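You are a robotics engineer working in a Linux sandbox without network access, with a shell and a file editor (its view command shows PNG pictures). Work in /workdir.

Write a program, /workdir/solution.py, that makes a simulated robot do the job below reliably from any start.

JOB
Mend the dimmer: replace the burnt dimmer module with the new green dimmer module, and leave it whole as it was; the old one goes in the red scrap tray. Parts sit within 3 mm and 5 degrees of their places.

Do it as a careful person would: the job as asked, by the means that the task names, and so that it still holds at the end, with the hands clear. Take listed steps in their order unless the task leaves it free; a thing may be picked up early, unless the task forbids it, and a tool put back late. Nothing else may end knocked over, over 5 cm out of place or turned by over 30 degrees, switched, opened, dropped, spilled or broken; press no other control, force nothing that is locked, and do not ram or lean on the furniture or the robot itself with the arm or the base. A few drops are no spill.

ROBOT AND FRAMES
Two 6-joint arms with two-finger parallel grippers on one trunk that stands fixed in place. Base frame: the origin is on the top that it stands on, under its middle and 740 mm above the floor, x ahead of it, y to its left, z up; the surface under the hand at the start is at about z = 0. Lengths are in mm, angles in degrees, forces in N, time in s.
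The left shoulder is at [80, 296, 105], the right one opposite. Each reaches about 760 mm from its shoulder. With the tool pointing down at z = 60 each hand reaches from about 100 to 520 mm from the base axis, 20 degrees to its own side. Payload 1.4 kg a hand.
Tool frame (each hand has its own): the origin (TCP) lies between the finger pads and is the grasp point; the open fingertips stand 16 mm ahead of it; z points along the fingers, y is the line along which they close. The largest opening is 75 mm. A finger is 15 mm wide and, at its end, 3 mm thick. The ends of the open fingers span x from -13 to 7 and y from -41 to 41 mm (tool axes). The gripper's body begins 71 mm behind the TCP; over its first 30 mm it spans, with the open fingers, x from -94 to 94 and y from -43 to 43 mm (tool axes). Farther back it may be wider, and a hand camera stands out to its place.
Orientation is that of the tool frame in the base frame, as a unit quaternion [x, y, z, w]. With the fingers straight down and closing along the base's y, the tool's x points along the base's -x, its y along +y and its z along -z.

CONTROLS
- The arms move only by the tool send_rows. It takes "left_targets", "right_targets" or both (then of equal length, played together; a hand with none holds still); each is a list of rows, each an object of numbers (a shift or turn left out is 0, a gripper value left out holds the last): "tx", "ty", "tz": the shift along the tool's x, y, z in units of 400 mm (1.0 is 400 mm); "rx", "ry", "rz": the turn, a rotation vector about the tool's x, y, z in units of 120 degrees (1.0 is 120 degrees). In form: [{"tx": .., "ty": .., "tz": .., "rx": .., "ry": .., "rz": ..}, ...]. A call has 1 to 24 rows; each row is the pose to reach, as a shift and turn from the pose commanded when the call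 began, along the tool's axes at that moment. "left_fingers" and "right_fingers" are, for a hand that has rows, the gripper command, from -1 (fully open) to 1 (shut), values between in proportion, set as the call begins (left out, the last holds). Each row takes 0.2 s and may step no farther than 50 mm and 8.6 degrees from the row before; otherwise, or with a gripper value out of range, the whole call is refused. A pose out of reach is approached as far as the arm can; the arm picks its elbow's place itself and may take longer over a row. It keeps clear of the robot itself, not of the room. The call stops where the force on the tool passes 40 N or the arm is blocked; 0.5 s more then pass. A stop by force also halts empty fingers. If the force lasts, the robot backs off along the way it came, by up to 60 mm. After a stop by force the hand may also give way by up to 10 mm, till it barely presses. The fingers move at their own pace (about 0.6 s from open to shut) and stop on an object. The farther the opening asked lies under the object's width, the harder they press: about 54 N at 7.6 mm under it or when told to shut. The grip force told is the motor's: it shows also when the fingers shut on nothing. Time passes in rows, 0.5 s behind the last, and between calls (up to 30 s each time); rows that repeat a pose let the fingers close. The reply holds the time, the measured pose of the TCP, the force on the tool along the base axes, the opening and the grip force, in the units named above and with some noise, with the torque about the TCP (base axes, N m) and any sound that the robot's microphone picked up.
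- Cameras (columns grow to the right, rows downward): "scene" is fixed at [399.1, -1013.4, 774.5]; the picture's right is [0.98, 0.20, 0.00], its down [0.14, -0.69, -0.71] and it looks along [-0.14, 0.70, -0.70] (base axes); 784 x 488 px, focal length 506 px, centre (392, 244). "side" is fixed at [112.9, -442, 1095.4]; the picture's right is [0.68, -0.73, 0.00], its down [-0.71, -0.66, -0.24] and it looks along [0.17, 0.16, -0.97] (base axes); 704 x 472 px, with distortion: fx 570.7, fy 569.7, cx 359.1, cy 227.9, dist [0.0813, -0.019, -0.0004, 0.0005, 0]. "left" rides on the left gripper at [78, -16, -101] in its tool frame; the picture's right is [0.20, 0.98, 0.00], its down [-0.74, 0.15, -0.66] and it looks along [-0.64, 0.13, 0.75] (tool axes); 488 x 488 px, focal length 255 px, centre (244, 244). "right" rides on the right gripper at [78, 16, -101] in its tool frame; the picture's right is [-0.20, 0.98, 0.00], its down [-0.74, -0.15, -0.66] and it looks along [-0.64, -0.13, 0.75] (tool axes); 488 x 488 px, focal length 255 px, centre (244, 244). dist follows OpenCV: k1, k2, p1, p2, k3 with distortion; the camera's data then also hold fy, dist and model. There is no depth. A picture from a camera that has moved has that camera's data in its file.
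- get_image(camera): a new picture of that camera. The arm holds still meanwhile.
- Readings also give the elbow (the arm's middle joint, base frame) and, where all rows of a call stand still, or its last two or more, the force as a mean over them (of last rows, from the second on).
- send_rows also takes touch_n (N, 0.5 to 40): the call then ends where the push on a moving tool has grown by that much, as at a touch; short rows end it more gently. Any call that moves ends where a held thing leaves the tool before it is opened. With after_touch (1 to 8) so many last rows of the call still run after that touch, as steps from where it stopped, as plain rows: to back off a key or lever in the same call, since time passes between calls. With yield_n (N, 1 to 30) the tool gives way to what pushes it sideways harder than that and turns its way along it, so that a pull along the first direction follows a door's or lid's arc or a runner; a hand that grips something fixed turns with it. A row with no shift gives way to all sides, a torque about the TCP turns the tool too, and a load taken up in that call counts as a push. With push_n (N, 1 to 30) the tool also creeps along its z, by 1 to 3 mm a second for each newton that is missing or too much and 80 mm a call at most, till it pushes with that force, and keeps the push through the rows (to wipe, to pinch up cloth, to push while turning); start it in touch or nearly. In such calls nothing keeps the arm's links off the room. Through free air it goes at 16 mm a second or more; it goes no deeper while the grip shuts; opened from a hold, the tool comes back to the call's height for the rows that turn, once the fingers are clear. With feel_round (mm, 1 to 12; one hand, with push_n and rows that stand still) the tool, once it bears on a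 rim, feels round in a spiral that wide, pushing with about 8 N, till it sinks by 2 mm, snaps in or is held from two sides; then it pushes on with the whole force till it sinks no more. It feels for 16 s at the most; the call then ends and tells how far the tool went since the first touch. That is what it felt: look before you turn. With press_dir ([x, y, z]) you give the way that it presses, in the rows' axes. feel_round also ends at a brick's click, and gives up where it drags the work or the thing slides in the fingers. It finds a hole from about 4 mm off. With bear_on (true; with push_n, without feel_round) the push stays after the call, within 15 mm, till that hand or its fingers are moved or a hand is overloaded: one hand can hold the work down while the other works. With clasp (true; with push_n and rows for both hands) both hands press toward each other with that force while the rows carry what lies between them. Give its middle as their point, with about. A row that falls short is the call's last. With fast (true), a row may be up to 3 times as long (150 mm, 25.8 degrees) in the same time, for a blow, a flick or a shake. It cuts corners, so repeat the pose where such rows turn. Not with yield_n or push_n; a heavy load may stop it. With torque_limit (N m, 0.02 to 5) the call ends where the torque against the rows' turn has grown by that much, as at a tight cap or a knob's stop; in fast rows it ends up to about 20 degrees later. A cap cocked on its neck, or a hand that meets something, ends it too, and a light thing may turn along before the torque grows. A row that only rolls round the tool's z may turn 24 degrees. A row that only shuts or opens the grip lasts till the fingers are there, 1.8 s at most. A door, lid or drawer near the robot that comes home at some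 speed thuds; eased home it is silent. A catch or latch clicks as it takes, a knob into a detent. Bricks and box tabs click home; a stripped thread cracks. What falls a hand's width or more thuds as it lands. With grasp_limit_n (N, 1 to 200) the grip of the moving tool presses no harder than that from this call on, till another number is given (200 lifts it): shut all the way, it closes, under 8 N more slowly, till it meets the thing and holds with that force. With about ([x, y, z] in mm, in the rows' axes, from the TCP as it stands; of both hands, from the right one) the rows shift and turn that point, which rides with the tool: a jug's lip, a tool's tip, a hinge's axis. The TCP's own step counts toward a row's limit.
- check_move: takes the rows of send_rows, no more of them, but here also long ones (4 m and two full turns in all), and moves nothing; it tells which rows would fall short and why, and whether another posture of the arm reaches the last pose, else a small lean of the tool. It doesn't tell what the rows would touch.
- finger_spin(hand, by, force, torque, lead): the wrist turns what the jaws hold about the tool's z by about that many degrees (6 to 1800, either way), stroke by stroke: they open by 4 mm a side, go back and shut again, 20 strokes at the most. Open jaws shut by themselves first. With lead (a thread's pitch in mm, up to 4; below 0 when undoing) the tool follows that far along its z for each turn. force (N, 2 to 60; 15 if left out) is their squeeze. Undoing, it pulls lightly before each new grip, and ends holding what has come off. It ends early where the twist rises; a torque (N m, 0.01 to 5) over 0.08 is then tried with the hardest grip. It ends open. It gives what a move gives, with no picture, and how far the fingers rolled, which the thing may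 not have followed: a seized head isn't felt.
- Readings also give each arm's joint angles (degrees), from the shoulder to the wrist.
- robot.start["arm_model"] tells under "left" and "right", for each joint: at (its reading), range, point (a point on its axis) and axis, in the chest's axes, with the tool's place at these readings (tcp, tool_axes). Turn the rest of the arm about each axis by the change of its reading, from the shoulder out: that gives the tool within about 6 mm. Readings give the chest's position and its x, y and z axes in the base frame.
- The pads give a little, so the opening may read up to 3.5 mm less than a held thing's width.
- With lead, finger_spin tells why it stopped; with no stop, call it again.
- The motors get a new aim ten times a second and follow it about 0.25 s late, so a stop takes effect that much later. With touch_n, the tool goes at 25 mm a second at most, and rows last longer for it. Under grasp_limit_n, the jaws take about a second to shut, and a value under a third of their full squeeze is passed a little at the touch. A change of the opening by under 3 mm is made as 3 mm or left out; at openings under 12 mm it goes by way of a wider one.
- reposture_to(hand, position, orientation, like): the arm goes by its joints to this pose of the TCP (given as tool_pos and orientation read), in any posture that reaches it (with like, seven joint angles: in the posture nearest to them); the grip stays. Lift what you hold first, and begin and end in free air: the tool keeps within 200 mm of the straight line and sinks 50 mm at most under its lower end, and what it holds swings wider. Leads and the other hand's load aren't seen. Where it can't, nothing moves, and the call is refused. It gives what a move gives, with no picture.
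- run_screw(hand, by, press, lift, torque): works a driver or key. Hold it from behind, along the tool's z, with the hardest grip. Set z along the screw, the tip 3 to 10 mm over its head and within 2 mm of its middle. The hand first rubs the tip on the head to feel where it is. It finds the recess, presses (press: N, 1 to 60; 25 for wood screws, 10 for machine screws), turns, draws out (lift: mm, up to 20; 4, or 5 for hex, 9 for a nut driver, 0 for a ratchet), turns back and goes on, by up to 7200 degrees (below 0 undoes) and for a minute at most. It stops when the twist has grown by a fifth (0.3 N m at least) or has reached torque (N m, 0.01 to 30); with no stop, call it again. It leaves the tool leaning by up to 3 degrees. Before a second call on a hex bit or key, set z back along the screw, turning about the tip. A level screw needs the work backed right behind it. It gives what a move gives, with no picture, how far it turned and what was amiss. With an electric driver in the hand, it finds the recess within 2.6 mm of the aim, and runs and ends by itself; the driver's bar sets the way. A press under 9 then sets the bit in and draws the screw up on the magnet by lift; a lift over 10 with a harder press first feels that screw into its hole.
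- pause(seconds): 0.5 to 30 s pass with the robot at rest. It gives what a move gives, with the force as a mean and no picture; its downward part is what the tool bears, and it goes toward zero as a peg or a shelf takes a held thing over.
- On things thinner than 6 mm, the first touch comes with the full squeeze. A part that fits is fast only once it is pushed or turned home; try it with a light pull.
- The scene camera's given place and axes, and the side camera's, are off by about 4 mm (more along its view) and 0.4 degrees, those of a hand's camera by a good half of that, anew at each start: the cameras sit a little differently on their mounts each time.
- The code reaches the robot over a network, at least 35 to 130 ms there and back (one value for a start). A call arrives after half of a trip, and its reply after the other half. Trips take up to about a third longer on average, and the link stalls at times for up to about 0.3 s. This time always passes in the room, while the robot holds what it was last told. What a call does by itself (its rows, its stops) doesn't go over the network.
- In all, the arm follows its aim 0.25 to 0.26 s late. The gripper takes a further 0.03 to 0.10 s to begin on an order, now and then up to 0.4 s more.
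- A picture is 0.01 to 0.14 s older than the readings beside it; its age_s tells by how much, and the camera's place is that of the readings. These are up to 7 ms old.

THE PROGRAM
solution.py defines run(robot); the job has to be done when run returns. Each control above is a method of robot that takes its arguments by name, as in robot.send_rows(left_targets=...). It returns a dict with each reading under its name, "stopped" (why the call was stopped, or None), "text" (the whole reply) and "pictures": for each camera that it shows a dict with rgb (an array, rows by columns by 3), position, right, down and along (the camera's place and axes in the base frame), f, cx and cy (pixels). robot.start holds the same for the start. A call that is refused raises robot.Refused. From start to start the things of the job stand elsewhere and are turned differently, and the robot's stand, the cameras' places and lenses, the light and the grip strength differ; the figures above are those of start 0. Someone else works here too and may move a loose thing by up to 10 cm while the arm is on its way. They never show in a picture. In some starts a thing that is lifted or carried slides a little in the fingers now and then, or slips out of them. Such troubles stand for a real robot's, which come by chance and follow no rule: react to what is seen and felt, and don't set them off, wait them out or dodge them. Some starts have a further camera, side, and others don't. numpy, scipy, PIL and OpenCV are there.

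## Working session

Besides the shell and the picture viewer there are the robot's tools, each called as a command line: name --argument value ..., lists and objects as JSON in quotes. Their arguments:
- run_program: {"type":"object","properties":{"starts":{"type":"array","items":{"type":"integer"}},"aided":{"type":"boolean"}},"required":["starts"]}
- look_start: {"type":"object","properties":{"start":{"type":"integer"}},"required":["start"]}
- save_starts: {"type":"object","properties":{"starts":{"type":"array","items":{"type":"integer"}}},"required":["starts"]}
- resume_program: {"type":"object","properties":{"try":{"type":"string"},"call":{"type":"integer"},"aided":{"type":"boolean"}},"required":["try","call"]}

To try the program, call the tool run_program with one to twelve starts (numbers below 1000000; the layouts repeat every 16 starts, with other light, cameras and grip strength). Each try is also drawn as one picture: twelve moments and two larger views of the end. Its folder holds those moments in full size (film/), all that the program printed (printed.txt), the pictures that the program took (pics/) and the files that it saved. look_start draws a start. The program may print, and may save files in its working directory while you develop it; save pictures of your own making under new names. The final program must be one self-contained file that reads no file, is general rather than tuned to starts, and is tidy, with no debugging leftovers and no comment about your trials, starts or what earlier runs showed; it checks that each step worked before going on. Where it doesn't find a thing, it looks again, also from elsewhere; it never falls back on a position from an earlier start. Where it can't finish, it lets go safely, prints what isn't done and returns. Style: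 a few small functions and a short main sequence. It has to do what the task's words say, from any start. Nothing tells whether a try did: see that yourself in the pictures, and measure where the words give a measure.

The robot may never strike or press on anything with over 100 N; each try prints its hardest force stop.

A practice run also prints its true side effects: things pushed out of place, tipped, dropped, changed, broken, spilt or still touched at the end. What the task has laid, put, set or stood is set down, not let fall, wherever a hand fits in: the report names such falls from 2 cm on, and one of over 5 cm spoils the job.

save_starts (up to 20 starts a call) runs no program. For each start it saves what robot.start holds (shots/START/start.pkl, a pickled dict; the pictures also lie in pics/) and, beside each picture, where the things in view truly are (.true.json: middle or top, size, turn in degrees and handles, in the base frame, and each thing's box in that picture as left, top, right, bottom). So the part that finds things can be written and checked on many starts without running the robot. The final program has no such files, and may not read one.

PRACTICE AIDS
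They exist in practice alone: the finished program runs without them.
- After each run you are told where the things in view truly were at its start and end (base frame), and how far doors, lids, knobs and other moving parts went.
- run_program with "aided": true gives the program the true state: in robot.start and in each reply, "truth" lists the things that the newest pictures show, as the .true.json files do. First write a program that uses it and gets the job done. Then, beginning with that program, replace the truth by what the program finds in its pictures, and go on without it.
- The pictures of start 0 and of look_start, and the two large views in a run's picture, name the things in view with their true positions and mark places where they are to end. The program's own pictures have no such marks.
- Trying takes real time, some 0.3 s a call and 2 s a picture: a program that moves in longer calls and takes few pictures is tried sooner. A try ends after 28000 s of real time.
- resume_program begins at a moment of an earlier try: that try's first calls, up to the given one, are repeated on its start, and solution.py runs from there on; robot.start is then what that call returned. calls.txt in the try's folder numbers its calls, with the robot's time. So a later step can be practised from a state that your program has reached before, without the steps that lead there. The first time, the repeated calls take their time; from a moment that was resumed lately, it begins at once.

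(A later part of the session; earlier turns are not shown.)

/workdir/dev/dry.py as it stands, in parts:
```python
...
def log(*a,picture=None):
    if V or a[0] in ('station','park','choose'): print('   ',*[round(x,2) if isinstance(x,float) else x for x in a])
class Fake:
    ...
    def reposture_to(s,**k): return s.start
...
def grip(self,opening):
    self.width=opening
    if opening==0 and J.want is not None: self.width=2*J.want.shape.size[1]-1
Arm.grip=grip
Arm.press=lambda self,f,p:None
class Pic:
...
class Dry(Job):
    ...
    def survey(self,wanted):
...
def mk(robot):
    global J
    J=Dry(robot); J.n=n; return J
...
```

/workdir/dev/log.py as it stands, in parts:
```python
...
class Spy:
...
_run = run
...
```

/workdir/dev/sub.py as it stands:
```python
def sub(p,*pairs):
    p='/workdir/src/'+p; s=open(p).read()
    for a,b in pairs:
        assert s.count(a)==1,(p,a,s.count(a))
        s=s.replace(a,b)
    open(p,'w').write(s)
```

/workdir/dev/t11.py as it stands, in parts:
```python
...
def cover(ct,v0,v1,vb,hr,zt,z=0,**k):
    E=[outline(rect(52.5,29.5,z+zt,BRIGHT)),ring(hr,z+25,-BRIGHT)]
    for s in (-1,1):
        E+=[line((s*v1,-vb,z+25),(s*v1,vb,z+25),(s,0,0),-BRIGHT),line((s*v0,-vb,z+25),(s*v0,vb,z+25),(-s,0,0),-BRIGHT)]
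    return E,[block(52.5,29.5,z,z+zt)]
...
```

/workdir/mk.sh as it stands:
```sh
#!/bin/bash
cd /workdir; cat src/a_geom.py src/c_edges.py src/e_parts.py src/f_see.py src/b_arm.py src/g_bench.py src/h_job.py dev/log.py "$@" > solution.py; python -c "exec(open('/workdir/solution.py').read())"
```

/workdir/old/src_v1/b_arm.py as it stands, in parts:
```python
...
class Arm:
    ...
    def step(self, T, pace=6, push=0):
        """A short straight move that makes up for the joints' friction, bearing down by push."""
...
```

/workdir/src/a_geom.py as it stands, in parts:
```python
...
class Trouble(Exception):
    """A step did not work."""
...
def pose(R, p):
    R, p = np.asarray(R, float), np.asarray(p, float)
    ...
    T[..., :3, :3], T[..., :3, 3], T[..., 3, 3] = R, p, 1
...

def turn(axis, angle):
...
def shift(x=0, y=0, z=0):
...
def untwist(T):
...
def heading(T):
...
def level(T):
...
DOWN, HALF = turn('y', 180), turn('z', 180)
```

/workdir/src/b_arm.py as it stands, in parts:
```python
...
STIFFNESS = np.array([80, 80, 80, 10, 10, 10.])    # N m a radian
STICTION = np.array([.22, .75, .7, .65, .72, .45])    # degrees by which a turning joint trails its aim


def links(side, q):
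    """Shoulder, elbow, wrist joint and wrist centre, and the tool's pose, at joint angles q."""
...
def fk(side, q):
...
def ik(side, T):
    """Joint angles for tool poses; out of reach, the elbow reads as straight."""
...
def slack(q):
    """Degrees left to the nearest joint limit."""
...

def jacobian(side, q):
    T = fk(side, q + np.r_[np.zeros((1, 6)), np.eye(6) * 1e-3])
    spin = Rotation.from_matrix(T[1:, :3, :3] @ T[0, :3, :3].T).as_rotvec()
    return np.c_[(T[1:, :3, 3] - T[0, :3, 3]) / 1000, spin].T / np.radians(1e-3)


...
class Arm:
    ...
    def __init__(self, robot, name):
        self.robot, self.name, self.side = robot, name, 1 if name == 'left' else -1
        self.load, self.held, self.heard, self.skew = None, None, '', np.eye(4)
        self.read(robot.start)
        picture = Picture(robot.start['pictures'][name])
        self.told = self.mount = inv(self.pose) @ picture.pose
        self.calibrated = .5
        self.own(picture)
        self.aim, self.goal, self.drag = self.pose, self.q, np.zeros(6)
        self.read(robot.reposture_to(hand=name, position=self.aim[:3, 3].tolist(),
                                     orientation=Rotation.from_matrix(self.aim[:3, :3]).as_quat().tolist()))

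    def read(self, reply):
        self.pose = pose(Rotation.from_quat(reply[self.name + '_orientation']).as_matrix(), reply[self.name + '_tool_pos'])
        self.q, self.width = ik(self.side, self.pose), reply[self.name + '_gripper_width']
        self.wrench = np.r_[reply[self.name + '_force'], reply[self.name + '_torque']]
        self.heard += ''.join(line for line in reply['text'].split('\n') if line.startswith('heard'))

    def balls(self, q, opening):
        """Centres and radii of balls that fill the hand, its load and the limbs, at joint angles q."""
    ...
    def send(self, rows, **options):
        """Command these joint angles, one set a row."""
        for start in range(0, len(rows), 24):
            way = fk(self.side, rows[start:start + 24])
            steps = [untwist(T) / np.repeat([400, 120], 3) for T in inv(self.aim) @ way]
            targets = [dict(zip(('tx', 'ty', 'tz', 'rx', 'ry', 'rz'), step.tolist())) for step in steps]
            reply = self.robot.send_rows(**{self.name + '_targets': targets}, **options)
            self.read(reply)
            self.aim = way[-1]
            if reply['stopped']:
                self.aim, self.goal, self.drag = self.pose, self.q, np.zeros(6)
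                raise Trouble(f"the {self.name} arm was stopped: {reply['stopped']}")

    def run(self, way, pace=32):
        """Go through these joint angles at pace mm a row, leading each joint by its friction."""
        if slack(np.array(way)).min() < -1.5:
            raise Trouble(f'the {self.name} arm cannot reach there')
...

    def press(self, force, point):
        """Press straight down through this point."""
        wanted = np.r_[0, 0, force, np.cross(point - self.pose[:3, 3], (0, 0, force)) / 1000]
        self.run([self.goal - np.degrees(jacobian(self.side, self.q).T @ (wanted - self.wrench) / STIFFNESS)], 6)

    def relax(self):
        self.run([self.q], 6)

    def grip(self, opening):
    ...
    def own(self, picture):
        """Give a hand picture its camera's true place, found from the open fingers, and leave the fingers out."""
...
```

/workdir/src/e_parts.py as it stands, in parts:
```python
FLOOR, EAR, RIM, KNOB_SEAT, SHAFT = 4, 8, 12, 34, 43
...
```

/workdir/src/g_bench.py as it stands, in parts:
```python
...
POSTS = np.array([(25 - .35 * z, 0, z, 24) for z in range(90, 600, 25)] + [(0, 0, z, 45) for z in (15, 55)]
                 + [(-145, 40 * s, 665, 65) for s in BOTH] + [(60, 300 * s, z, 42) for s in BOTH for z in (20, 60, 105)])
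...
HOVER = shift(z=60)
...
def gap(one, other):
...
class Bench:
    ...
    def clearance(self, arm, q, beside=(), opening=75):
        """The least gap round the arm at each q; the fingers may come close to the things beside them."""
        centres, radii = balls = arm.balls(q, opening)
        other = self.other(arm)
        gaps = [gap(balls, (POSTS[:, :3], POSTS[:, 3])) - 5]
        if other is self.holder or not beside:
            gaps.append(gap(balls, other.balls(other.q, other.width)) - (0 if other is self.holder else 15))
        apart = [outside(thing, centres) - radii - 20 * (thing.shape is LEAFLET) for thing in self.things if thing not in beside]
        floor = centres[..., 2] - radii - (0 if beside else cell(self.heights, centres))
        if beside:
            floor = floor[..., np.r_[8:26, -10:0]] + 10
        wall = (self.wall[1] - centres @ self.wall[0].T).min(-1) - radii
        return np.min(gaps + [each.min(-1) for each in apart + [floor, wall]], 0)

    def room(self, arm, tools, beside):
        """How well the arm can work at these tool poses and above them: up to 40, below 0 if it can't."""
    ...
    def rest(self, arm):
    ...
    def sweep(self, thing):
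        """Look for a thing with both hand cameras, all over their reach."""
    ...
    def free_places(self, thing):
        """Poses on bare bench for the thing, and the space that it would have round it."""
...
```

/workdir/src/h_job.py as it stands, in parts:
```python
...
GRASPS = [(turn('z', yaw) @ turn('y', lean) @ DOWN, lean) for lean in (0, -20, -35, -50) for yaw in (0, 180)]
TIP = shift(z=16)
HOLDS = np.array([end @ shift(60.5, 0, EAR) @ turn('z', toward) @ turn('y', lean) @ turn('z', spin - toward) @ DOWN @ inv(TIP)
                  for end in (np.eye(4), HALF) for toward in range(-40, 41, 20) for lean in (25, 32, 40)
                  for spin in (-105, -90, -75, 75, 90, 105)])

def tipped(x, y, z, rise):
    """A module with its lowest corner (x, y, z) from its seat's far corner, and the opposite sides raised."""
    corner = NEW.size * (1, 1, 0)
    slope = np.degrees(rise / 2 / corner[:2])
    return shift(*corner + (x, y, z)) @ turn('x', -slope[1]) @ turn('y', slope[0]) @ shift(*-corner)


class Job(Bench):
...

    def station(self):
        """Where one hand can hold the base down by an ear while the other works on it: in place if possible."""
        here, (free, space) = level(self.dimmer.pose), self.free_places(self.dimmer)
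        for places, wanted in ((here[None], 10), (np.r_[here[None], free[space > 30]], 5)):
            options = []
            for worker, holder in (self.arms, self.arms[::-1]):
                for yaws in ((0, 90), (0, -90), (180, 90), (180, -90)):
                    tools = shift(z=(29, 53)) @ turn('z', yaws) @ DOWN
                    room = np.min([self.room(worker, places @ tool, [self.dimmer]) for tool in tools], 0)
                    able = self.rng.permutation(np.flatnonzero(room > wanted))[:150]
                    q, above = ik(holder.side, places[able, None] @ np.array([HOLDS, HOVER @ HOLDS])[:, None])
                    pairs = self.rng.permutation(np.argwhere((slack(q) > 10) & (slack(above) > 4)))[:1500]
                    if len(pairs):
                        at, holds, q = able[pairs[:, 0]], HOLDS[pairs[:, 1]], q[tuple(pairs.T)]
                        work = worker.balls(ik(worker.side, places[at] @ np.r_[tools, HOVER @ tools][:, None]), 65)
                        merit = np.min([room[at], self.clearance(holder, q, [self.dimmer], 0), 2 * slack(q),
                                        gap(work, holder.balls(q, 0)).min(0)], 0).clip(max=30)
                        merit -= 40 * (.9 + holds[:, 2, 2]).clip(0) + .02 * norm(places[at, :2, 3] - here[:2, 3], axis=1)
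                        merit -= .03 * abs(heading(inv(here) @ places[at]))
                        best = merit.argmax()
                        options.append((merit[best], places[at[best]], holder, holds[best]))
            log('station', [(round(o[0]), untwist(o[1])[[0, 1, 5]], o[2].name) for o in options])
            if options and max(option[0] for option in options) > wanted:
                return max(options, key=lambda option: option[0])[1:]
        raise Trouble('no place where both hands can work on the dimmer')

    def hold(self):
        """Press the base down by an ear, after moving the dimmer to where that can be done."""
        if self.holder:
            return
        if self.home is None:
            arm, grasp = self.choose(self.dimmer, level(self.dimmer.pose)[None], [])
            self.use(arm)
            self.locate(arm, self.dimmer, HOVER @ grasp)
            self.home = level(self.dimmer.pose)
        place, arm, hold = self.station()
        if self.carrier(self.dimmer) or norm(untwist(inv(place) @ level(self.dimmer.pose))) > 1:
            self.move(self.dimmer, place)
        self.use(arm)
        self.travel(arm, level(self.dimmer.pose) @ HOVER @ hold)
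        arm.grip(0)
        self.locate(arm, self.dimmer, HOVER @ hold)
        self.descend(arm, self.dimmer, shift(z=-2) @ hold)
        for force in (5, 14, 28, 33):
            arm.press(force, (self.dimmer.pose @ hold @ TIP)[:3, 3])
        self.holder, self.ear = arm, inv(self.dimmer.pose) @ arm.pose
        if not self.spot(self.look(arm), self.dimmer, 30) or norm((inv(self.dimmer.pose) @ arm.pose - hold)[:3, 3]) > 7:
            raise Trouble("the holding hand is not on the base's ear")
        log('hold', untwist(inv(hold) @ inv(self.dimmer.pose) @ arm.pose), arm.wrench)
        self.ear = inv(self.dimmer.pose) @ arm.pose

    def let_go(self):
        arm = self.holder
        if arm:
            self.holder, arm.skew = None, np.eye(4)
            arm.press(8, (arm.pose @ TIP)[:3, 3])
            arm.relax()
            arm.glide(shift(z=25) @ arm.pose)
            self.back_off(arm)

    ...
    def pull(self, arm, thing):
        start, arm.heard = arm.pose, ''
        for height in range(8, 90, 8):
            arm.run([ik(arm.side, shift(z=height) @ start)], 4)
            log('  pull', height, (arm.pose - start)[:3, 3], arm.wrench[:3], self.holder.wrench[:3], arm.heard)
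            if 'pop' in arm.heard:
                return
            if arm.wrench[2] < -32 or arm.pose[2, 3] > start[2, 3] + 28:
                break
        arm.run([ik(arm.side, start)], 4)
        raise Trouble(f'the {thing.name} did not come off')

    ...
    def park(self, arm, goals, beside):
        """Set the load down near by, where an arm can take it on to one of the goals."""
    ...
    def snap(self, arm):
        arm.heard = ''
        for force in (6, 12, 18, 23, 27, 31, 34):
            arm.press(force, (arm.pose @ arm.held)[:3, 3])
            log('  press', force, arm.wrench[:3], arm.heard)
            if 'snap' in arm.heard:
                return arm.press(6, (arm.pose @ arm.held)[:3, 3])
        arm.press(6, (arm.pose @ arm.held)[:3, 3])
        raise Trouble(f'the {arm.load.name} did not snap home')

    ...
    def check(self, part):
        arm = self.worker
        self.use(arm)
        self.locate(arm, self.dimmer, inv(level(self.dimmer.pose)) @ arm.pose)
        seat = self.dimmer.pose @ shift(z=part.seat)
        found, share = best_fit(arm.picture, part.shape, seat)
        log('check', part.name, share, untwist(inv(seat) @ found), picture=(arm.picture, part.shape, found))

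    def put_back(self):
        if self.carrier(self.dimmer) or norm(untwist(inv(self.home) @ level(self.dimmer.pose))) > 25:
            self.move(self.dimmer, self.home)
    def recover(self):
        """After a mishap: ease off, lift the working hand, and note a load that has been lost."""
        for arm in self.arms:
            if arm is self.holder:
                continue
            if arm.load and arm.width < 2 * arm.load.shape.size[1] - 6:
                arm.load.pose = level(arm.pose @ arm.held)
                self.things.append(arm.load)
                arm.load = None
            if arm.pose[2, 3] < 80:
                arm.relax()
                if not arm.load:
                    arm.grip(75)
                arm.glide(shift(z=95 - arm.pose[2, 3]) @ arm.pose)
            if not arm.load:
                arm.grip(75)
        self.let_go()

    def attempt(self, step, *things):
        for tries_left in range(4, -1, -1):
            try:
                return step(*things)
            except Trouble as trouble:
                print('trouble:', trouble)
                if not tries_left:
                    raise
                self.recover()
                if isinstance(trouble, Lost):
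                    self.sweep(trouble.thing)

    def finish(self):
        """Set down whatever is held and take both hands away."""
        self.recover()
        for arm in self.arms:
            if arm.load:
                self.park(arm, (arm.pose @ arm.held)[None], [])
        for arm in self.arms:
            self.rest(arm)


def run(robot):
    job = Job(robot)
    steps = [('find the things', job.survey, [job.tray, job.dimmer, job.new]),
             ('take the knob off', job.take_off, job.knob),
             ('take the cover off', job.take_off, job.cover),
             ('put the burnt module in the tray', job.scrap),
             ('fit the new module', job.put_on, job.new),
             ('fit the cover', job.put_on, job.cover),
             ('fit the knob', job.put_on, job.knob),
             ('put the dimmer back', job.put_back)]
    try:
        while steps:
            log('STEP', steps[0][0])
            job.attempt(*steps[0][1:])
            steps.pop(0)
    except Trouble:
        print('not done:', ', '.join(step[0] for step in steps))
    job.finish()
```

```bash
cd /workdir; cat > /tmp/ed.py <<'E'
exec(open('dev/sub.py').read())
sub('b_arm.py',
('''def jacobian(side, q):
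    T = fk(side, q + np.r_[np.zeros((1, 6)), np.eye(6) * 1e-3])
    spin = Rotation.from_matrix(T[1:, :3, :3] @ T[0, :3, :3].T).as_rotvec()
    return np.c_[(T[1:, :3, 3] - T[0, :3, 3]) / 1000, spin].T / np.radians(1e-3)
''','''def pressing(side, q, force, point):
    """The joints' aims that press this point of the tool straight down, and how far the tool lags behind them."""
    z = (fk(side, q[..., None, :] + np.r_[np.zeros((1, 6)), np.eye(6) * 1e-3]) @ point)[..., 2, 3]
    aims = q - force * (z[..., 1:] - z[..., :1]) * np.degrees(1) ** 2 / STIFFNESS
    return aims, norm(fk(side, aims) - fk(side, q), axis=(-1, -2))
'''),
('''STICTION = np.array([.22, .75, .7, .65, .72, .45])    # degrees by which a turning joint trails its aim
''','''STICTION = np.array([.22, .75, .7, .65, .72, .45])    # degrees by which a turning joint trails its aim
LAG = 145    # mm; much farther behind its aim, the arm counts as blocked
TIP = shift(z=16)
'''),
('''        self.own(picture)
        self.aim, self.goal, self.drag = self.pose, self.q, np.zeros(6)
        self.read(robot.reposture_to(hand=name, position=self.aim[:3, 3].tolist(),
                                     orientation=Rotation.from_matrix(self.aim[:3, :3]).as_quat().tolist()))
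''','''        self.own(picture)
        self.anchor()

    def anchor(self):
        """Make the pose that the tool has the commanded one."""
        self.aim, self.goal, self.drag = self.pose, self.q, np.zeros(6)
        self.read(self.robot.reposture_to(hand=self.name, position=self.aim[:3, 3].tolist(), like=self.joints,
                                          orientation=Rotation.from_matrix(self.aim[:3, :3]).as_quat().tolist()))
'''),
('''        self.wrench = np.r_[reply[self.name + '_force'], reply[self.name + '_torque']]
''','''        self.force, self.joints = np.array(reply[self.name + '_force']), list(reply[self.name + '_joint angles'])
'''),
('''                raise Trouble(f"the {self.name} arm was stopped: {reply['stopped']}")
''','''                raise Trouble(f"the {self.name} arm was stopped: {reply['stopped']}")
            if 'out of reach' in reply['text']:
                self.anchor()
                raise Trouble(f'the {self.name} arm fell short')
'''),
('''    def press(self, force, point):
        """Press straight down through this point."""
        wanted = np.r_[0, 0, force, np.cross(point - self.pose[:3, 3], (0, 0, force)) / 1000]
        self.run([self.goal - np.degrees(jacobian(self.side, self.q).T @ (wanted - self.wrench) / STIFFNESS)], 6)

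    def relax(self):
        self.run([self.q], 6)
''','''    def press(self, force):
        """Press straight down with the load, or else with the fingertips."""
        aims, lag = pressing(self.side, self.q, force, self.held if self.load else TIP)
        self.run([self.q + (aims - self.q) * LAG / max(lag, LAG)], 6)

    def relax(self):
        if self.force[2] > 12:
            self.press(6)
        self.press(0)
'''))
sub('g_bench.py',("POSTS[:, 3])) - 5]","POSTS[:, 3])) - 20]"))
sub('h_job.py',
('TIP = shift(z=16)\n',''),
('''                        merit = np.min([room[at], self.clearance(holder, q, [self.dimmer], 0), 2 * slack(q),
                                        gap(work, holder.balls(q, 0)).min(0)], 0).clip(max=30)
''','''                        aims, lag = pressing(holder.side, q, 31, TIP)
                        merit = np.min([room[at], self.clearance(holder, q, [self.dimmer], 0), 2 * slack(q),
                                        gap(work, holder.balls(q, 0)).min(0), 3 * slack(aims) - 5, LAG + 10 - lag,
                                        gap(holder.balls(aims, 0), (POSTS[:, :3], POSTS[:, 3])) - 35], 0).clip(max=30)
'''),
('''        for force in (5, 14, 28, 33):
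            arm.press(force, (self.dimmer.pose @ hold @ TIP)[:3, 3])
''','''        for force in (6, 18, 30, 31):
            arm.press(force)
'''),
('''            arm.press(8, (arm.pose @ TIP)[:3, 3])
''',''),
('''            arm.press(force, (arm.pose @ arm.held)[:3, 3])
            log('  press', force, arm.wrench[:3], arm.heard)
            if 'snap' in arm.heard:
                return arm.press(6, (arm.pose @ arm.held)[:3, 3])
        arm.press(6, (arm.pose @ arm.held)[:3, 3])
''','''            arm.press(force)
            log('  press', force, arm.force, arm.heard)
            if 'snap' in arm.heard:
                return
'''),
('(6, 12, 18, 23, 27, 31, 34)','(5, 11, 16, 21, 25, 29, 32)'),
('''                if not arm.load:
                    arm.grip(75)
                arm.glide''','''                if not arm.load and arm.width > 10:
                    arm.grip(min(75, arm.width + 18))
                arm.glide'''),
)
s=open('src/h_job.py').read().replace('.wrench[:3]','.force').replace('.wrench','.force'); open('src/h_job.py','w').write(s)
E
python /tmp/ed.py; sed -i 's/Arm.press=lambda self,f,p:None/Arm.press=lambda self,f:None/' dev/dry.py; ./mk.sh; grep -n wrench src/*.py; python dev/dry.py 2>&1 | grep -v "choose\|park" | cut -c1-200
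```

```text
== layout 0
    station []
    station [(-23, array([150., 150., -30.]), 'right'), (-12, array([240., 180.,  60.]), 'right'), (-10, array([ 240.,  180., -120.]), 'right'), (-24, array([300.,  30., 120.]), 'right'), (0, array([ 
trouble: no place where both hands can work on the dimmer
    station []
    station [(-19, array([300.,  30., -60.]), 'right'), (-13, array([240., 180.,  30.]), 'right'), (-10, array([ 240.,  180., -120.]), 'right'), (-24, array([300.,  30., 120.]), 'right'), (0, array([ 
trouble: no place where both hands can work on the dimmer
    station []
    station [(-18, array([330.,   0., -60.]), 'right'), (-12, array([240., 180.,  60.]), 'right'), (-12, array([ 240.,  180., -150.]), 'right'), (-29, array([240., 180., 180.]), 'right'), (5, array([ 
   rows 1308 sim s 261.6 cpu 9.3 least arm/post/leaflet [ 2.94 44.39 27.35]
== layout 1
    station [(-21, array([ 224.,  183., -127.]), 'right'), (4, array([ 224.,  183., -127.]), 'right')]
    station [(-11, array([180., 150., -60.]), 'right'), (2, array([270.,  60.,   0.]), 'right'), (4, array([ 240.,  150., -150.]), 'right'), (-6, array([300., 180., 180.]), 'right'), (-3, array([ 330.
trouble: no place where both hands can work on the dimmer
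    station [(-21, array([ 224.,  183., -127.]), 'right'), (4, array([ 224.,  183., -127.]), 'right')]
    station [(-9, array([270.,  60., -30.]), 'right'), (9, array([270.,  90.,  30.]), 'right'), (1, array([ 210.,  210., -120.]), 'right'), (-6, array([300., 180., 180.]), 'right'), (-9, array([ 300.,
   rows 1381 sim s 276.2 cpu 7.1 least arm/post/leaflet [ 2.87 39.63 21.55]
== layout 2
   HIT right [455.  71. -30.] ['survey', 'rest', 'back_off', 'run'] [ 402.4  -246.48  124.7 ]
   HIT right [464.  71.  -4.] ['survey', 'rest', 'back_off', 'run'] [ 398.13 -270.68  141.91]
    station [(-42, array([284., 252., -55.]), 'right')]
    station [(-7, array([300., 150.,   0.]), 'right'), (6, array([300.,  90.,   0.]), 'right'), (14, array([ 300.,   90., -150.]), 'right'), (-11, array([420., 120., 180.]), 'right'), (-5, array([240.
   rows 1338 sim s 267.6 cpu 4.8 least arm/post/leaflet [  8.84  12.43 -29.88]
== layout 3
    station [(-27, array([ 238., -284., -100.]), 'left'), (-34, array([ 238., -284., -100.]), 'left')]
    station [(-18, array([180., 180., -30.]), 'right'), (-8, array([240., 180.,  30.]), 'right'), (-5, array([ 240.,  180., -150.]), 'right'), (-18, array([-30., 180., -30.]), 'right'), (1, array([ 24
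trouble: no place where both hands can work on the dimmer
    station [(-27, array([ 238., -284., -100.]), 'left'), (-34, array([ 238., -284., -100.]), 'left')]
    station [(-18, array([180., 180., -30.]), 'right'), (-8, array([240., 180.,  30.]), 'right'), (-5, array([ 240.,  180., -150.]), 'right'), (-18, array([-30., 180., -30.]), 'right'), (0, array([ 24
trouble: no place where both hands can work on the dimmer
    station [(-27, array([ 238., -284., -100.]), 'left'), (-34, array([ 238., -284., -100.]), 'left')]
    station [(-18, array([180., 180., -30.]), 'right'), (-8, array([240., 180.,  30.]), 'right'), (-5, array([ 240.,  180., -150.]), 'right'), (-18, array([-30., 180., -30.]), 'right'), (1, array([ 24
trouble: no place where both hands can work on the dimmer
    station [(-27, array([ 238., -284., -100.]), 'left'), (-34, array([ 238., -284., -100.]), 'left')]
    station [(-18, array([180., 180., -30.]), 'right'), (-8, array([240., 180.,  30.]), 'right'), (-5, array([ 240.,  180., -150.]), 'right'), (-18, array([-30., 180., -30.]), 'right'), (-3, array([ 2
trouble: no place where both hands can work on the dimmer
    station [(-27, array([ 238., -284., -100.]), 'left'), (-34, array([ 238., -284., -100.]), 'left')]
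    station [(-18, array([180., 180., -30.]), 'right'), (-8, array([240., 180.,  30.]), 'right'), (-5, array([ 240.,  180., -150.]), 'right'), (-18, array([-30., 180., -30.]), 'right'), (-3, array([ 2
trouble: no place where both hands can work on the dimmer
not done: take the knob off, take the cover off, put the burnt module in the tray, fit the new module, fit the cover, fit the knob, put the dimmer back
   rows 129 sim s 25.8 cpu 6.8 least arm/post/leaflet [315.4   47.62   2.86]
== layout 4
    station [(-18, array([ 275.,  187., -143.]), 'right'), (7, array([ 275.,  187., -143.]), 'right')]
    station [(-6, array([360., 150.,   0.]), 'right'), (0, array([300., 180.,  30.]), 'right'), (6, array([ 360.,  150., -150.]), 'right'), (-2, array([330., 150., 180.]), 'right'), (-17, array([ 180.
   rows 1464 sim s 292.8 cpu 5.5 least arm/post/leaflet [ 1.5  45.53 11.82]
== layout 5
    station [(-108, array([ 264., -342.,  -26.]), 'left'), (-108, array([ 264., -342.,  -26.]), 'left')]
    station [(-11, array([270.,  60., -30.]), 'right'), (3, array([270.,  30.,   0.]), 'right'), (8, array([ 300.,   90., -150.]), 'right'), (-18, array([270.,  30., 120.]), 'right'), (2, array([300.,
   rows 1693 sim s 338.6 cpu 7.3 least arm/post/leaflet [ 8.84 51.77 45.5 ]
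== layout 6
    station [(-17, array([ 229., -214., -121.]), 'left'), (-17, array([ 229., -214., -121.]), 'left')]
    station [(-11, array([360., 150.,   0.]), 'right'), (7, array([300.,  60.,   0.]), 'right'), (9, array([ 270.,   60., -150.]), 'right'), (-3, array([330., 150., 180.]), 'right'), (12, array([330.,
   rows 1588 sim s 317.6 cpu 6.5 least arm/post/leaflet [ 5.93 48.09 39.22]
== layout 7
    station [(-8, array([ 248., -112., -104.]), 'left'), (-8, array([ 248., -112., -104.]), 'left')]
    station [(-2, array([330., 150.,   0.]), 'right'), (6, array([330., 150.,  30.]), 'right'), (15, array([ 300.,   90., -150.]), 'right'), (-10, array([270.,  60., 150.]), 'right'), (8, array([ 300.
   rows 1388 sim s 277.6 cpu 6.1 least arm/post/leaflet [ 8.84 53.72  1.91]
== layout 8
    station [(-29, array([ 337., -217., -112.]), 'left')]
    station [(-20, array([270., 120., -30.]), 'right'), (-6, array([240., 180.,  60.]), 'right'), (-1, array([ 240.,  180., -120.]), 'right'), (-20, array([270., 120., 150.]), 'right'), (11, array([ 3
   rows 1350 sim s 270.0 cpu 5.2 least arm/post/leaflet [ 3.07 48.4   1.74]
== layout 9
    station [(-11, array([207., -42., -50.]), 'right'), (-11, array([207., -42., -50.]), 'right'), (-3, array([207., -42., -50.]), 'left'), (-22, array([207., -42., -50.]), 'left')]
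    station [(-7, array([270.,   0., -30.]), 'right'), (7, array([270.,  30.,   0.]), 'right'), (6, array([ 240.,    0., -120.]), 'right'), (-11, array([210.,   0.,   0.]), 'right'), (8, array([270., 
   rows 1406 sim s 281.2 cpu 6.6 least arm/post/leaflet [ 4.81 44.76  1.7 ]
== layout 10
    station []
    station [(-9, array([300.,  60., -30.]), 'right'), (10, array([300.,  60.,   0.]), 'right'), (11, array([ 300.,   90., -150.]), 'right'), (-7, array([270., -30., 150.]), 'right'), (7, array([330.,
   rows 1343 sim s 268.6 cpu 5.1 least arm/post/leaflet [11.82 55.37 39.71]
== layout 11
   HIT left [456.  62. -14.] ['survey', 'rest', 'back_off', 'run'] [282.72 320.68 128.2 ]
    station [(-61, array([ 372., -249., -109.]), 'left'), (-61, array([ 372., -249., -109.]), 'left')]
    station [(-15, array([150.,  30., -60.]), 'right'), (-15, array([150.,  30., -60.]), 'right'), (-14, array([ 210.,   60., -120.]), 'right'), (-17, array([180.,  90., 150.]), 'right'), (-13, array(
trouble: no place where both hands can work on the dimmer
    station [(-61, array([ 372., -249., -109.]), 'left'), (-61, array([ 372., -249., -109.]), 'left')]
    station [(-15, array([150.,  30., -60.]), 'right'), (-15, array([240.,  30.,  30.]), 'right'), (-16, array([ 240.,   30., -150.]), 'right'), (-17, array([180.,  90., 150.]), 'right'), (-10, array(
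trouble: no place where both hands can work on the dimmer
    station [(-61, array([ 372., -249., -109.]), 'left'), (-61, array([ 372., -249., -109.]), 'left')]
    station [(-16, array([210.,  60., -90.]), 'right'), (-15, array([240.,  30.,  30.]), 'right'), (-12, array([ 240.,   30., -150.]), 'right'), (-19, array([210., 120., 120.]), 'right'), (-15, array(
trouble: no place where both hands can work on the dimmer
    station [(-61, array([ 372., -249., -109.]), 'left'), (-61, array([ 372., -249., -109.]), 'left')]
    station [(-16, array([150.,  60., -60.]), 'right'), (-15, array([150.,  30., -60.]), 'right'), (-13, array([ 240.,   30., -150.]), 'right'), (-17, array([180.,  90., 150.]), 'right'), (-12, array(
trouble: no place where both hands can work on the dimmer
    station [(-61, array([ 372., -249., -109.]), 'left'), (-61, array([ 372., -249., -109.]), 'left')]
    station [(-15, array([150.,  30., -60.]), 'right'), (-15, array([150.,  30., -60.]), 'right'), (-13, array([ 240.,   30., -150.]), 'right'), (-18, array([180.,  60., 120.]), 'right'), (-17, array(
trouble: no place where both hands can work on the dimmer
not done: take the knob off, take the cover off, put the burnt module in the tray, fit the new module, fit the cover, fit the knob, put the dimmer back
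   rows 110 sim s 22.0 cpu 9.8 least arm/post/leaflet [315.18  47.62 -14.49]
== layout 12
    station [(20, array([313., -82., -32.]), 'left'), (-18, array([313., -82., -32.]), 'left')]
   rows 1235 sim s 247.0 cpu 5.1 least arm/post/leaflet [ 8.77 53.84 35.55]
== layout 13
    station [(-84, array([365., 284.,  24.]), 'right'), (-84, array([365., 284.,  24.]), 'right')]
    station [(-7, array([420., 120.,   0.]), 'right'), (4, array([330.,  60.,  30.]), 'right'), (0, array([ 330.,  180., -150.]), 'right'), (-12, array([390., 150., 180.]), 'right'), (7, array([270., 
   rows 1661 sim s 332.20000000000005 cpu 6.2 least arm/post/leaflet [ 9.15 44.53 90.15]
== layout 14
    station [(-23, array([ 220.,  228., -112.]), 'right'), (-6, array([ 220.,  228., -112.]), 'right')]
    station [(-9, array([210.,  30., 180.]), 'right'), (-5, array([270., 120.,   0.]), 'right'), (11, array([ 330.,  120., -150.]), 'right'), (-10, array([300., 180., 180.]), 'right'), (6, array([ 300
   rows 1465 sim s 293.0 cpu 6.8 least arm/post/leaflet [ 4.18 45.68 44.26]
== layout 15
    station [(-27, array([ 396., -173.,   14.]), 'left'), (-27, array([ 396., -173.,   14.]), 'left')]
    station [(-13, array([360.,  30., -60.]), 'right'), (-3, array([270., 180.,  30.]), 'right'), (-7, array([ 240.,  180., -150.]), 'right'), (-14, array([360.,  30., 120.]), 'right'), (8, array([360
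   rows 1346 sim s 269.2 cpu 5.5 least arm/post/leaflet [ 4.4  43.34 63.29]
```

```bash
cd /workdir; cat > /tmp/t4.py <<'E'
src=open('/workdir/dev/dry.py').read().split("for n in [int")[0]
exec(src)
HOLDS2=np.array([end @ shift(60.5, 0, EAR) @ turn('z', toward) @ turn('y', lean) @ turn('z', spin - toward) @ DOWN @ inv(TIP)
                  for end in (np.eye(4), HALF) for toward in range(-60, 61, 20) for lean in (18,25, 32, 40)
                  for spin in (-105, -90, -75, 75, 90, 105)])
PAR=np.array([(e,t,l,s) for e in (0,1) for t in range(-60,61,20) for l in (18,25,32,40) for s in (-105, -90, -75, 75, 90, 105)])
for n in map(int,sys.argv[1:]):
    r=Fake(n); self=mk(r); self.survey([self.tray,self.dimmer,self.new]); print('layout',n)
    here,(free,space)=level(self.dimmer.pose),self.free_places(self.dimmer)
    places=np.r_[here[None],free[space>30]]
    for lean in (0,-20):
      res=[]
      for worker,holder in (self.arms,self.arms[::-1]):
        for yaws in ((0, 90), (0, -90), (180, 90), (180, -90)):
            tools = shift(z=(29, 53)) @ turn('z', yaws) @turn('y',(lean,0))@ DOWN
            room = np.min([self.room(worker, places @ tool, [self.dimmer]) for tool in tools], 0)
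            able = self.rng.permutation(np.flatnonzero(room > 5))[:200]
            q, above = ik(holder.side, places[able, None] @ np.array([HOLDS2, HOVER @ HOLDS2])[:, None])
            pairs = self.rng.permutation(np.argwhere((slack(q) > 10) & (slack(above) > 4)))[:6000]
            if not len(pairs): continue
            at, holds, q = able[pairs[:, 0]], HOLDS2[pairs[:, 1]], q[tuple(pairs.T)]
            work = worker.balls(ik(worker.side, places[at] @ np.r_[tools, HOVER @ tools][:, None]), 65)
            aims, lag = pressing(holder.side, q, 31, TIP)
            M=np.array([room[at], self.clearance(holder, q, [self.dimmer], 0), 2 * slack(q),gap(work, holder.balls(q, 0)).min(0), 3 * slack(aims) - 5, 160 - lag,gap(holder.balls(aims, 0), (POSTS[:, :3], POSTS[:, 3])) - 35])
            m=M.min(0); b=m.argmax(); res.append((m[b],(m>5).mean(),holder.name,yaws,untwist(places[at[b]])[[0,1,5]].round(),PAR[pairs[b,1]],M[:,b].round()))
      for x in sorted(res,key=lambda x:-x[0])[:3]: print('  lean',lean,round(x[0]),round(x[1],3),*x[2:])
E
python /tmp/t4.py 3 11 0 8 5 1
```

```text
layout 3
  lean 0 6 0.0 left (180, -90) [ 270. -180.  120.] [  0  40  32 105] [  7.  41. 100.  10. 125.   6.  31.]
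  lean 0 6 0.0 left (0, 90) [ 240. -120.  -30.] [ 1 20 25 90] [ 29.  49.  75.   8. 112.  48.   6.]
  lean 0 5 0.002 right (0, -90) [240. 180.  30.] [  1   0  25 -75] [ 25.  23.  86.   5. 107.  16.  12.]
  lean -20 24 0.009 left (0, 90) [ 150. -120.   30.] [  0   0  40 -75] [35. 33. 42. 24. 93. 34. 43.]
  lean -20 24 0.011 left (180, -90) [ 120. -120. -150.] [  1   0  40 -75] [ 26.  26.  55.  24. 107.  38.  42.]
  lean -20 16 0.005 left (180, 90) [ 240. -120. -150.] [  1  20  40 -90] [32. 16. 54. 17. 90. 32. 44.]
   HIT left [456.  62. -14.] ['back_off', 'run'] [282.72 320.68 128.2 ]
layout 11
  lean 0 8 0.0 right (180, 90) [ 240.   30. -150.] [   0  -60   32 -105] [ 11.  31.  41.  10. 109.  57.   8.]
  lean 0 1 0.0 right (0, -90) [240.  30.  30.] [  1 -60  40 -90] [ 11.  13.  33.   2. 106.  42.   1.]
  lean 0 -1 0.0 right (180, -90) [180. 120. 120.] [  1 -20  40  75] [ 29.  15. 106.  -1. 136.   6.  35.]
  lean -20 18 0.009 left (0, -90) [150.   0.  60.] [  0  20  40 -75] [26. 18. 62. 22. 72. 49. 28.]
  lean -20 18 0.009 left (180, 90) [ 150.    0. -120.] [  1  20  40 -75] [26. 18. 62. 22. 72. 49. 28.]
  lean -20 16 0.009 right (0, 90) [180.  90. -60.] [  0 -20  40  90] [ 37.  16.  99.  17. 125.  19.  34.]
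layout 0
  lean 0 18 0.003 left (0, 90) [ 360. -120.  -30.] [  1  40  32 105] [21. 22. 57. 18. 91. 24. 44.]
  lean 0 16 0.003 left (180, -90) [ 360. -150.  150.] [  0  40  32 105] [26. 35. 41. 18. 68. 16. 45.]
  lean 0 14 0.001 right (0, -90) [240. 180.  60.] [   1  -40   32 -105] [ 31.  26.  96.  14. 124.  14.  14.]
  lean -20 21 0.005 left (180, 90) [ 210. -150. -150.] [  1  20  40 -75] [22. 46. 64. 22. 99. 21. 44.]
  lean -20 17 0.004 right (0, 90) [150. 150. -30.] [  0 -20  40  90] [ 22.  18.  89.  17. 124.  28.  41.]
  lean -20 17 0.004 right (180, -90) [150. 150. 150.] [  1 -20  40  90] [ 22.  18.  89.  17. 124.  28.  41.]
layout 8
  lean 0 21 0.006 left (180, -90) [ 330. -120.  150.] [  0  40  40 105] [ 29.  21.  59.  25. 102.  21.  32.]
  lean 0 18 0.008 left (0, 90) [ 330. -120.  -30.] [ 1 40 40 90] [ 29.  19.  62.  21. 104.  18.  30.]
  lean 0 10 0.001 right (0, -90) [240. 180.  60.] [   1  -40   32 -105] [ 20.  10.  96.  14. 124.  14.  14.]
  lean -20 21 0.004 left (0, -90) [ 210. -150.   30.] [  0  20  40 -75] [32. 46. 64. 22. 99. 21. 44.]
  lean -20 20 0.004 left (0, 90) [ 180. -150.   30.] [  0  20  40 -75] [ 25.  46.  78.  20. 114.  24.  43.]
  lean -20 20 0.003 left (180, -90) [ 210. -150. -150.] [  1  20  40 -75] [32. 46. 64. 20. 99. 21. 44.]
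layout 5
  lean 0 25 0.013 right (0, -90) [300.  90.  30.] [   1  -40   40 -105] [ 30.  31.  65.  25. 116.  35.  31.]
  lean 0 24 0.012 right (180, 90) [ 300.   60. -150.] [   0  -40   40 -105] [ 24.  31.  75.  25. 130.  43.  36.]
  lean 0 15 0.011 left (180, -90) [300. -30. 120.] [  0  40  40 105] [16. 21. 77. 25. 93. 15. 24.]
  lean -20 24 0.022 right (0, 90) [240.   0. -60.] [ 0  0 40 75] [ 31.  38.  80.  24. 143.  59.  38.]
  lean -20 24 0.024 right (0, -90) [210.  60. -60.] [ 0  0 40 75] [ 40.  38.  97.  24. 152.  48.  38.]
  lean -20 24 0.019 right (180, -90) [150.  90. 120.] [ 1  0 40 75] [ 36.  37. 101.  24. 147.  39.  36.]
layout 1
  lean 0 19 0.003 right (180, 90) [ 300.  120. -120.] [   0  -60   40 -105] [ 27.  19.  96.  21. 138.  19.  34.]
  lean 0 18 0.005 right (0, -90) [270. 150.  60.] [   1  -60   40 -105] [ 39.  19.  80.  21. 122.  18.  23.]
  lean 0 8 0.001 left (0, 90) [ 300. -180.  -30.] [ 1 20 25 90] [12. 44. 59.  8. 80. 19. 15.]
  lean -20 24 0.008 right (0, -90) [150. 120. -30.] [ 0  0 40 75] [35. 32. 42. 24. 93. 34. 43.]
  lean -20 24 0.007 right (180, 90) [150. 120. 150.] [ 1  0 40 75] [35. 32. 42. 24. 93. 34. 43.]
  lean -20 23 0.008 left (0, -90) [150.  30.  60.] [  0   0  40 -75] [ 23.  38.  83.  24. 109.  73.  32.]
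```

```bash
cd /workdir; cat > /tmp/ed.py <<'E'
exec(open('dev/sub.py').read())
s=open('src/h_job.py').read()
a=s.index('    def station(self):'); b=s.index('    def hold(self):')
s=s[:a]+'''    def station(self):
        """A place for the dimmer, an arm and a hold, such that the other arm can pull off knob and cover."""
        here, (free, space) = level(self.dimmer.pose), self.free_places(self.dimmer)
        places, options = np.r_[here[None], free[space > 30]], []
        either = lambda merits: np.minimum(merits[:2].max(0), merits[2:].max(0))
        for worker, holder in (self.arms, self.arms[::-1]):
            room = np.array([self.room(worker, places @ tool, [self.dimmer]) for tool in PULLS])
            able = np.flatnonzero(either(room) > 0)
            q = ik(holder.side, places[able, None] @ HOLDS)
            at, hold = np.nonzero(slack(q) > 10)
            some = np.argsort(self.rng.random(len(at)) * able[at].clip(max=1))[:30000]
            q, at, hold = q[at[some], hold[some]], able[at[some]], HOLDS[hold[some]]
            aims, lag = pressing(holder.side, q, 31, TIP)
            merit = np.min([3 * slack(aims) - 5, LAG + 15 - lag, 3 * slack(ik(holder.side, places[at] @ HOVER @ hold))], 0)
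            q, at, hold, aims, merit = (each[merit > 0][:3000] for each in (q, at, hold, aims, merit))
            if len(q):
                gaps = [gap(worker.balls(ik(worker.side, np.array([places[at] @ tool, places[at] @ HOVER @ tool])), 65),
                            holder.balls(q, 0)).min(0) for tool in PULLS]
                merit = np.min([merit, either(np.minimum(room[:, at], gaps)), self.clearance(holder, q, [self.dimmer], 0),
                                gap(holder.balls(aims, 0), (POSTS[:, :3], POSTS[:, 3])) - 35], 0).clip(max=22)
                worth = merit + 6 * (at == 0) - .01 * norm(places[at, :2, 3] - here[:2, 3], axis=1)
                best = (worth - .02 * abs(heading(inv(here) @ places[at]))).argmax()
                options += [(worth[best], places[at[best]], holder, hold[best])] * bool(merit[best] > 0)
                log('station', holder.name, len(q), merit[best], worth[best], untwist(places[at[best]])[[0, 1, 5]], at[best] == 0, hold[best][:3, 2])
        if not options:
            raise Trouble('no place where both hands can work on the dimmer')
        return max(options, key=lambda option: option[0])[1:]

'''+s[b:]
open('src/h_job.py','w').write(s)
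sub('h_job.py',('range(-40, 41, 20) for lean','range(-60, 61, 20) for lean'),
('''def tipped(''','''def tipped('''),
('''75, 90, 105)])
''','''75, 90, 105)])
PULLS = shift(z=[53] * 2 + [29] * 4) @ turn('z', (90, -90, 0, 180, 0, 180)) @ turn('y', [0] * 4 + [-20] * 2) @ DOWN
'''))
sub('b_arm.py',('LAG = 145','LAG = 148'))
E
python /tmp/ed.py; ./mk.sh; python dev/dry.py 2>&1 | grep -v "choose\|park" | cut -c1-200
```

```text
== layout 0
    station right 3000 11.08 5.06 [300.  30. -60.] False [-0.6   0.22 -0.77]
    station left 3000 21.64 16.94 [ 210. -150. -150.] False [ 0.6   0.22 -0.77]
   rows 1565 sim s 313.0 cpu 5.9 least arm/post/leaflet [11.83 36.9  34.92]
== layout 1
    station right 3000 21.64 21.09 [180. 150. 150.] False [ 0.6  -0.22 -0.77]
    station left 3000 22.0 20.69 [ 180.   60. -120.] False [ 0.64  0.   -0.77]
   rows 1347 sim s 269.40000000000003 cpu 5.4 least arm/post/leaflet [14.56 44.8  21.55]
== layout 2
   HIT right [455.  71. -30.] ['survey', 'rest', 'back_off', 'run'] [ 402.4  -246.48  124.7 ]
   HIT right [464.  71.  -4.] ['survey', 'rest', 'back_off', 'run'] [ 398.13 -270.68  141.91]
    station right 3000 21.64 19.96 [180. 120. -30.] False [-0.6   0.22 -0.77]
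    station left 3000 22.0 19.74 [ 240.   30. -120.] False [ 0.64  0.   -0.77]
   rows 1348 sim s 269.6 cpu 5.0 least arm/post/leaflet [ 10.1   16.69 -29.88]
== layout 3
    station right 3000 13.46 7.83 [-120.  150. -120.] False [-0.6   0.22 -0.77]
    station left 3000 20.5 18.64 [ 150. -120. -150.] False [ 0.6   0.22 -0.77]
   rows 1395 sim s 279.0 cpu 5.0 least arm/post/leaflet [11.67 33.15  2.86]
== layout 4
    station right 3000 7.24 13.24 [ 275.  187. -143.] True [-0.4   0.14 -0.91]
    station left 3000 10.88 9.1 [ 150.   60. -120.] False [ 0.64  0.   -0.77]
   rows 1237 sim s 247.4 cpu 5.8 least arm/post/leaflet [ 1.43 41.78 11.82]
== layout 5
    station right 3000 20.94 17.18 [210.  30. -60.] False [-0.6   0.22 -0.77]
    station left 3000 21.64 18.22 [270.   0.  60.] False [-0.6  -0.22 -0.77]
   rows 1256 sim s 251.20000000000002 cpu 8.5 least arm/post/leaflet [10.27 48.66 42.68]
== layout 6
    station right 3000 22.0 19.85 [210.   0. -90.] False [-0.64  0.   -0.77]
    station left 3000 22.0 20.46 [ 240.  -60. -120.] False [ 0.64  0.   -0.77]
   rows 1502 sim s 300.40000000000003 cpu 6.2 least arm/post/leaflet [10.28 52.84 41.08]
== layout 7
    station right 3000 22.0 20.88 [240.   0. -90.] False [-0.64  0.   -0.77]
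    station left 3000 18.93 24.93 [ 248. -112. -104.] True [ 0.64  0.   -0.77]
   rows 1245 sim s 249.0 cpu 6.4 least arm/post/leaflet [ 9.48 40.35  1.91]
== layout 8
    station right 3000 10.14 6.05 [ 240.  180. -120.] False [-0.41  0.34 -0.85]
    station left 3000 21.64 20.2 [ 210. -150. -150.] False [ 0.6   0.22 -0.77]
   rows 1220 sim s 244.0 cpu 4.9 least arm/post/leaflet [11.83 36.9   1.74]
== layout 9
    station right 3000 21.64 27.64 [207. -42. -50.] True [-0.6   0.22 -0.77]
    station left 3000 22.0 21.52 [ 210.  -90. -120.] False [ 0.64  0.   -0.77]
   rows 1181 sim s 236.20000000000002 cpu 4.7 least arm/post/leaflet [11.17 55.37  1.7 ]
== layout 10
    station right 3000 22.0 20.2 [ 330.   90. -150.] False [-0.49  0.41 -0.77]
    station left 3000 22.0 19.46 [ 150.  -30. -120.] False [ 0.64  0.   -0.77]
   rows 1339 sim s 267.8 cpu 5.5 least arm/post/leaflet [ 6.05 45.94 39.71]
== layout 11
   HIT left [456.  62. -14.] ['survey', 'rest', 'back_off', 'run'] [282.72 320.68 128.2 ]
    station right 3000 15.73 11.68 [150.  90. 120.] False [ 0.6  -0.22 -0.77]
    station left 3000 14.5 11.39 [150. -30.  60.] False [-0.6  -0.22 -0.77]
   rows 1611 sim s 322.20000000000005 cpu 5.7 least arm/post/leaflet [ 11.17  38.46 -14.49]
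== layout 12
    station right 3000 22.0 20.9 [240.   0. -60.] False [-0.64  0.   -0.77]
    station left 3000 22.0 28.0 [313. -82. -32.] True [ 0.49  0.41 -0.77]
   rows 1227 sim s 245.4 cpu 7.4 least arm/post/leaflet [ 8.77 53.96 34.33]
== layout 13
    station right 3000 22.0 20.24 [300. 120. 120.] False [ 0.64 -0.   -0.77]
    station left 3000 21.64 18.54 [240.   0.  60.] False [-0.6  -0.22 -0.77]
   rows 1512 sim s 302.40000000000003 cpu 6.3 least arm/post/leaflet [15.18 54.6  78.46]
== layout 14
    station right 3000 22.0 20.02 [210.  30. -60.] False [-0.64  0.   -0.77]
    station left 3000 22.0 18.38 [ 120. -120. -150.] False [ 0.64  0.   -0.77]
   rows 1254 sim s 250.8 cpu 5.3 least arm/post/leaflet [13.03 55.37 69.17]
== layout 15
    station right 2522 21.64 19.22 [330.  60. -60.] False [-0.6   0.22 -0.77]
    station left 3000 17.99 17.35 [ 360. -120.  -30.] False [ 0.49  0.41 -0.77]
   rows 1319 sim s 263.8 cpu 3.9 least arm/post/leaflet [11.6  52.82 41.79]
```

```bash
cd /workdir; cat > /tmp/ed.py <<'E'
exec(open('dev/sub.py').read())
s=open('src/h_job.py').read()
a=s.index('    def attempt(self')
s=s[:a]+'''    def attempt(self, step, *things):
        """Whether the step worked, within a few tries."""
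        trouble = None
        for _ in range(6):
            try:
                if trouble:
                    self.recover()
                if isinstance(trouble, Lost):
                    self.sweep(trouble.thing)
                step(*things)
                return True
            except (Trouble, self.robot.Refused) as error:
                trouble = error
                print('trouble:', trouble)
        return False

    def finish(self):
        """Set down whatever is held and take both hands away."""
        self.let_go()
        for arm in self.arms:
            if arm.load:
                self.park(arm, (arm.pose @ arm.held)[None], [])
        for arm in self.arms:
            self.rest(arm)


def run(robot):
    job = Job(robot)
    steps = [('find the things', job.survey, [job.tray, job.dimmer, job.new]),
             ('take the knob off', job.take_off, job.knob),
             ('take the cover off', job.take_off, job.cover),
             ('put the burnt module in the tray', job.scrap),
             ('fit the new module', job.put_on, job.new),
             ('fit the cover', job.put_on, job.cover),
             ('fit the knob', job.put_on, job.knob),
             ('put the dimmer back', job.put_back)]
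    while steps and (log('STEP', steps[0][0]) or job.attempt(*steps[0][1:])):
        steps.pop(0)
    if steps:
        print('not done:', ', '.join(step[0] for step in steps))
        job.attempt(job.recover)
    if not job.attempt(job.finish):
        print('not done: take the hands away')
'''
open('src/h_job.py','w').write(s)
sub('h_job.py',('''        log('check', part.name, share, untwist(inv(seat) @ found), picture=(arm.picture, part.shape, found))
''','''        log('check', part.name, share, untwist(inv(seat) @ found), picture=(arm.picture, part.shape, found))
        if share < .6 or abs(untwist(inv(seat) @ found)).max() > 3:
            raise Trouble(f'the {part.name} does not sit in its place')
'''))
E
python /tmp/ed.py
cat >> dev/log.py <<'E'
def run(robot):
    import io, contextlib, traceback
    buf = io.StringIO()
    try:
        with contextlib.redirect_stdout(buf): _run(Spy(robot))
    finally:
        text = buf.getvalue(); open('log.txt', 'w').write(text)
        lines = text.split('\n'); step = ''
        for i, l in enumerate(lines):
            if l.startswith('STEP'): step = l[5:].split('  ')[0]
            if l.startswith(('trouble', 'not done')): print(f'L{i + 1}', step, '|', l[:130])
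        pulls = [l for l in lines if l.startswith(('  pull', '  press'))]
        print('pops/snaps after:', [(a.split()[0], a.split(']')[1 if 'pull' in a else 0].split()[-1]) for a, b in zip(pulls, pulls[1:]) if 'heard' in b and 'heard' not in a])
E
./mk.sh; python dev/dry.py 12 | tail -1
```

```text
   rows 1227 sim s 245.4 cpu 6.9 least arm/post/leaflet [ 8.77 53.96 34.33]
```

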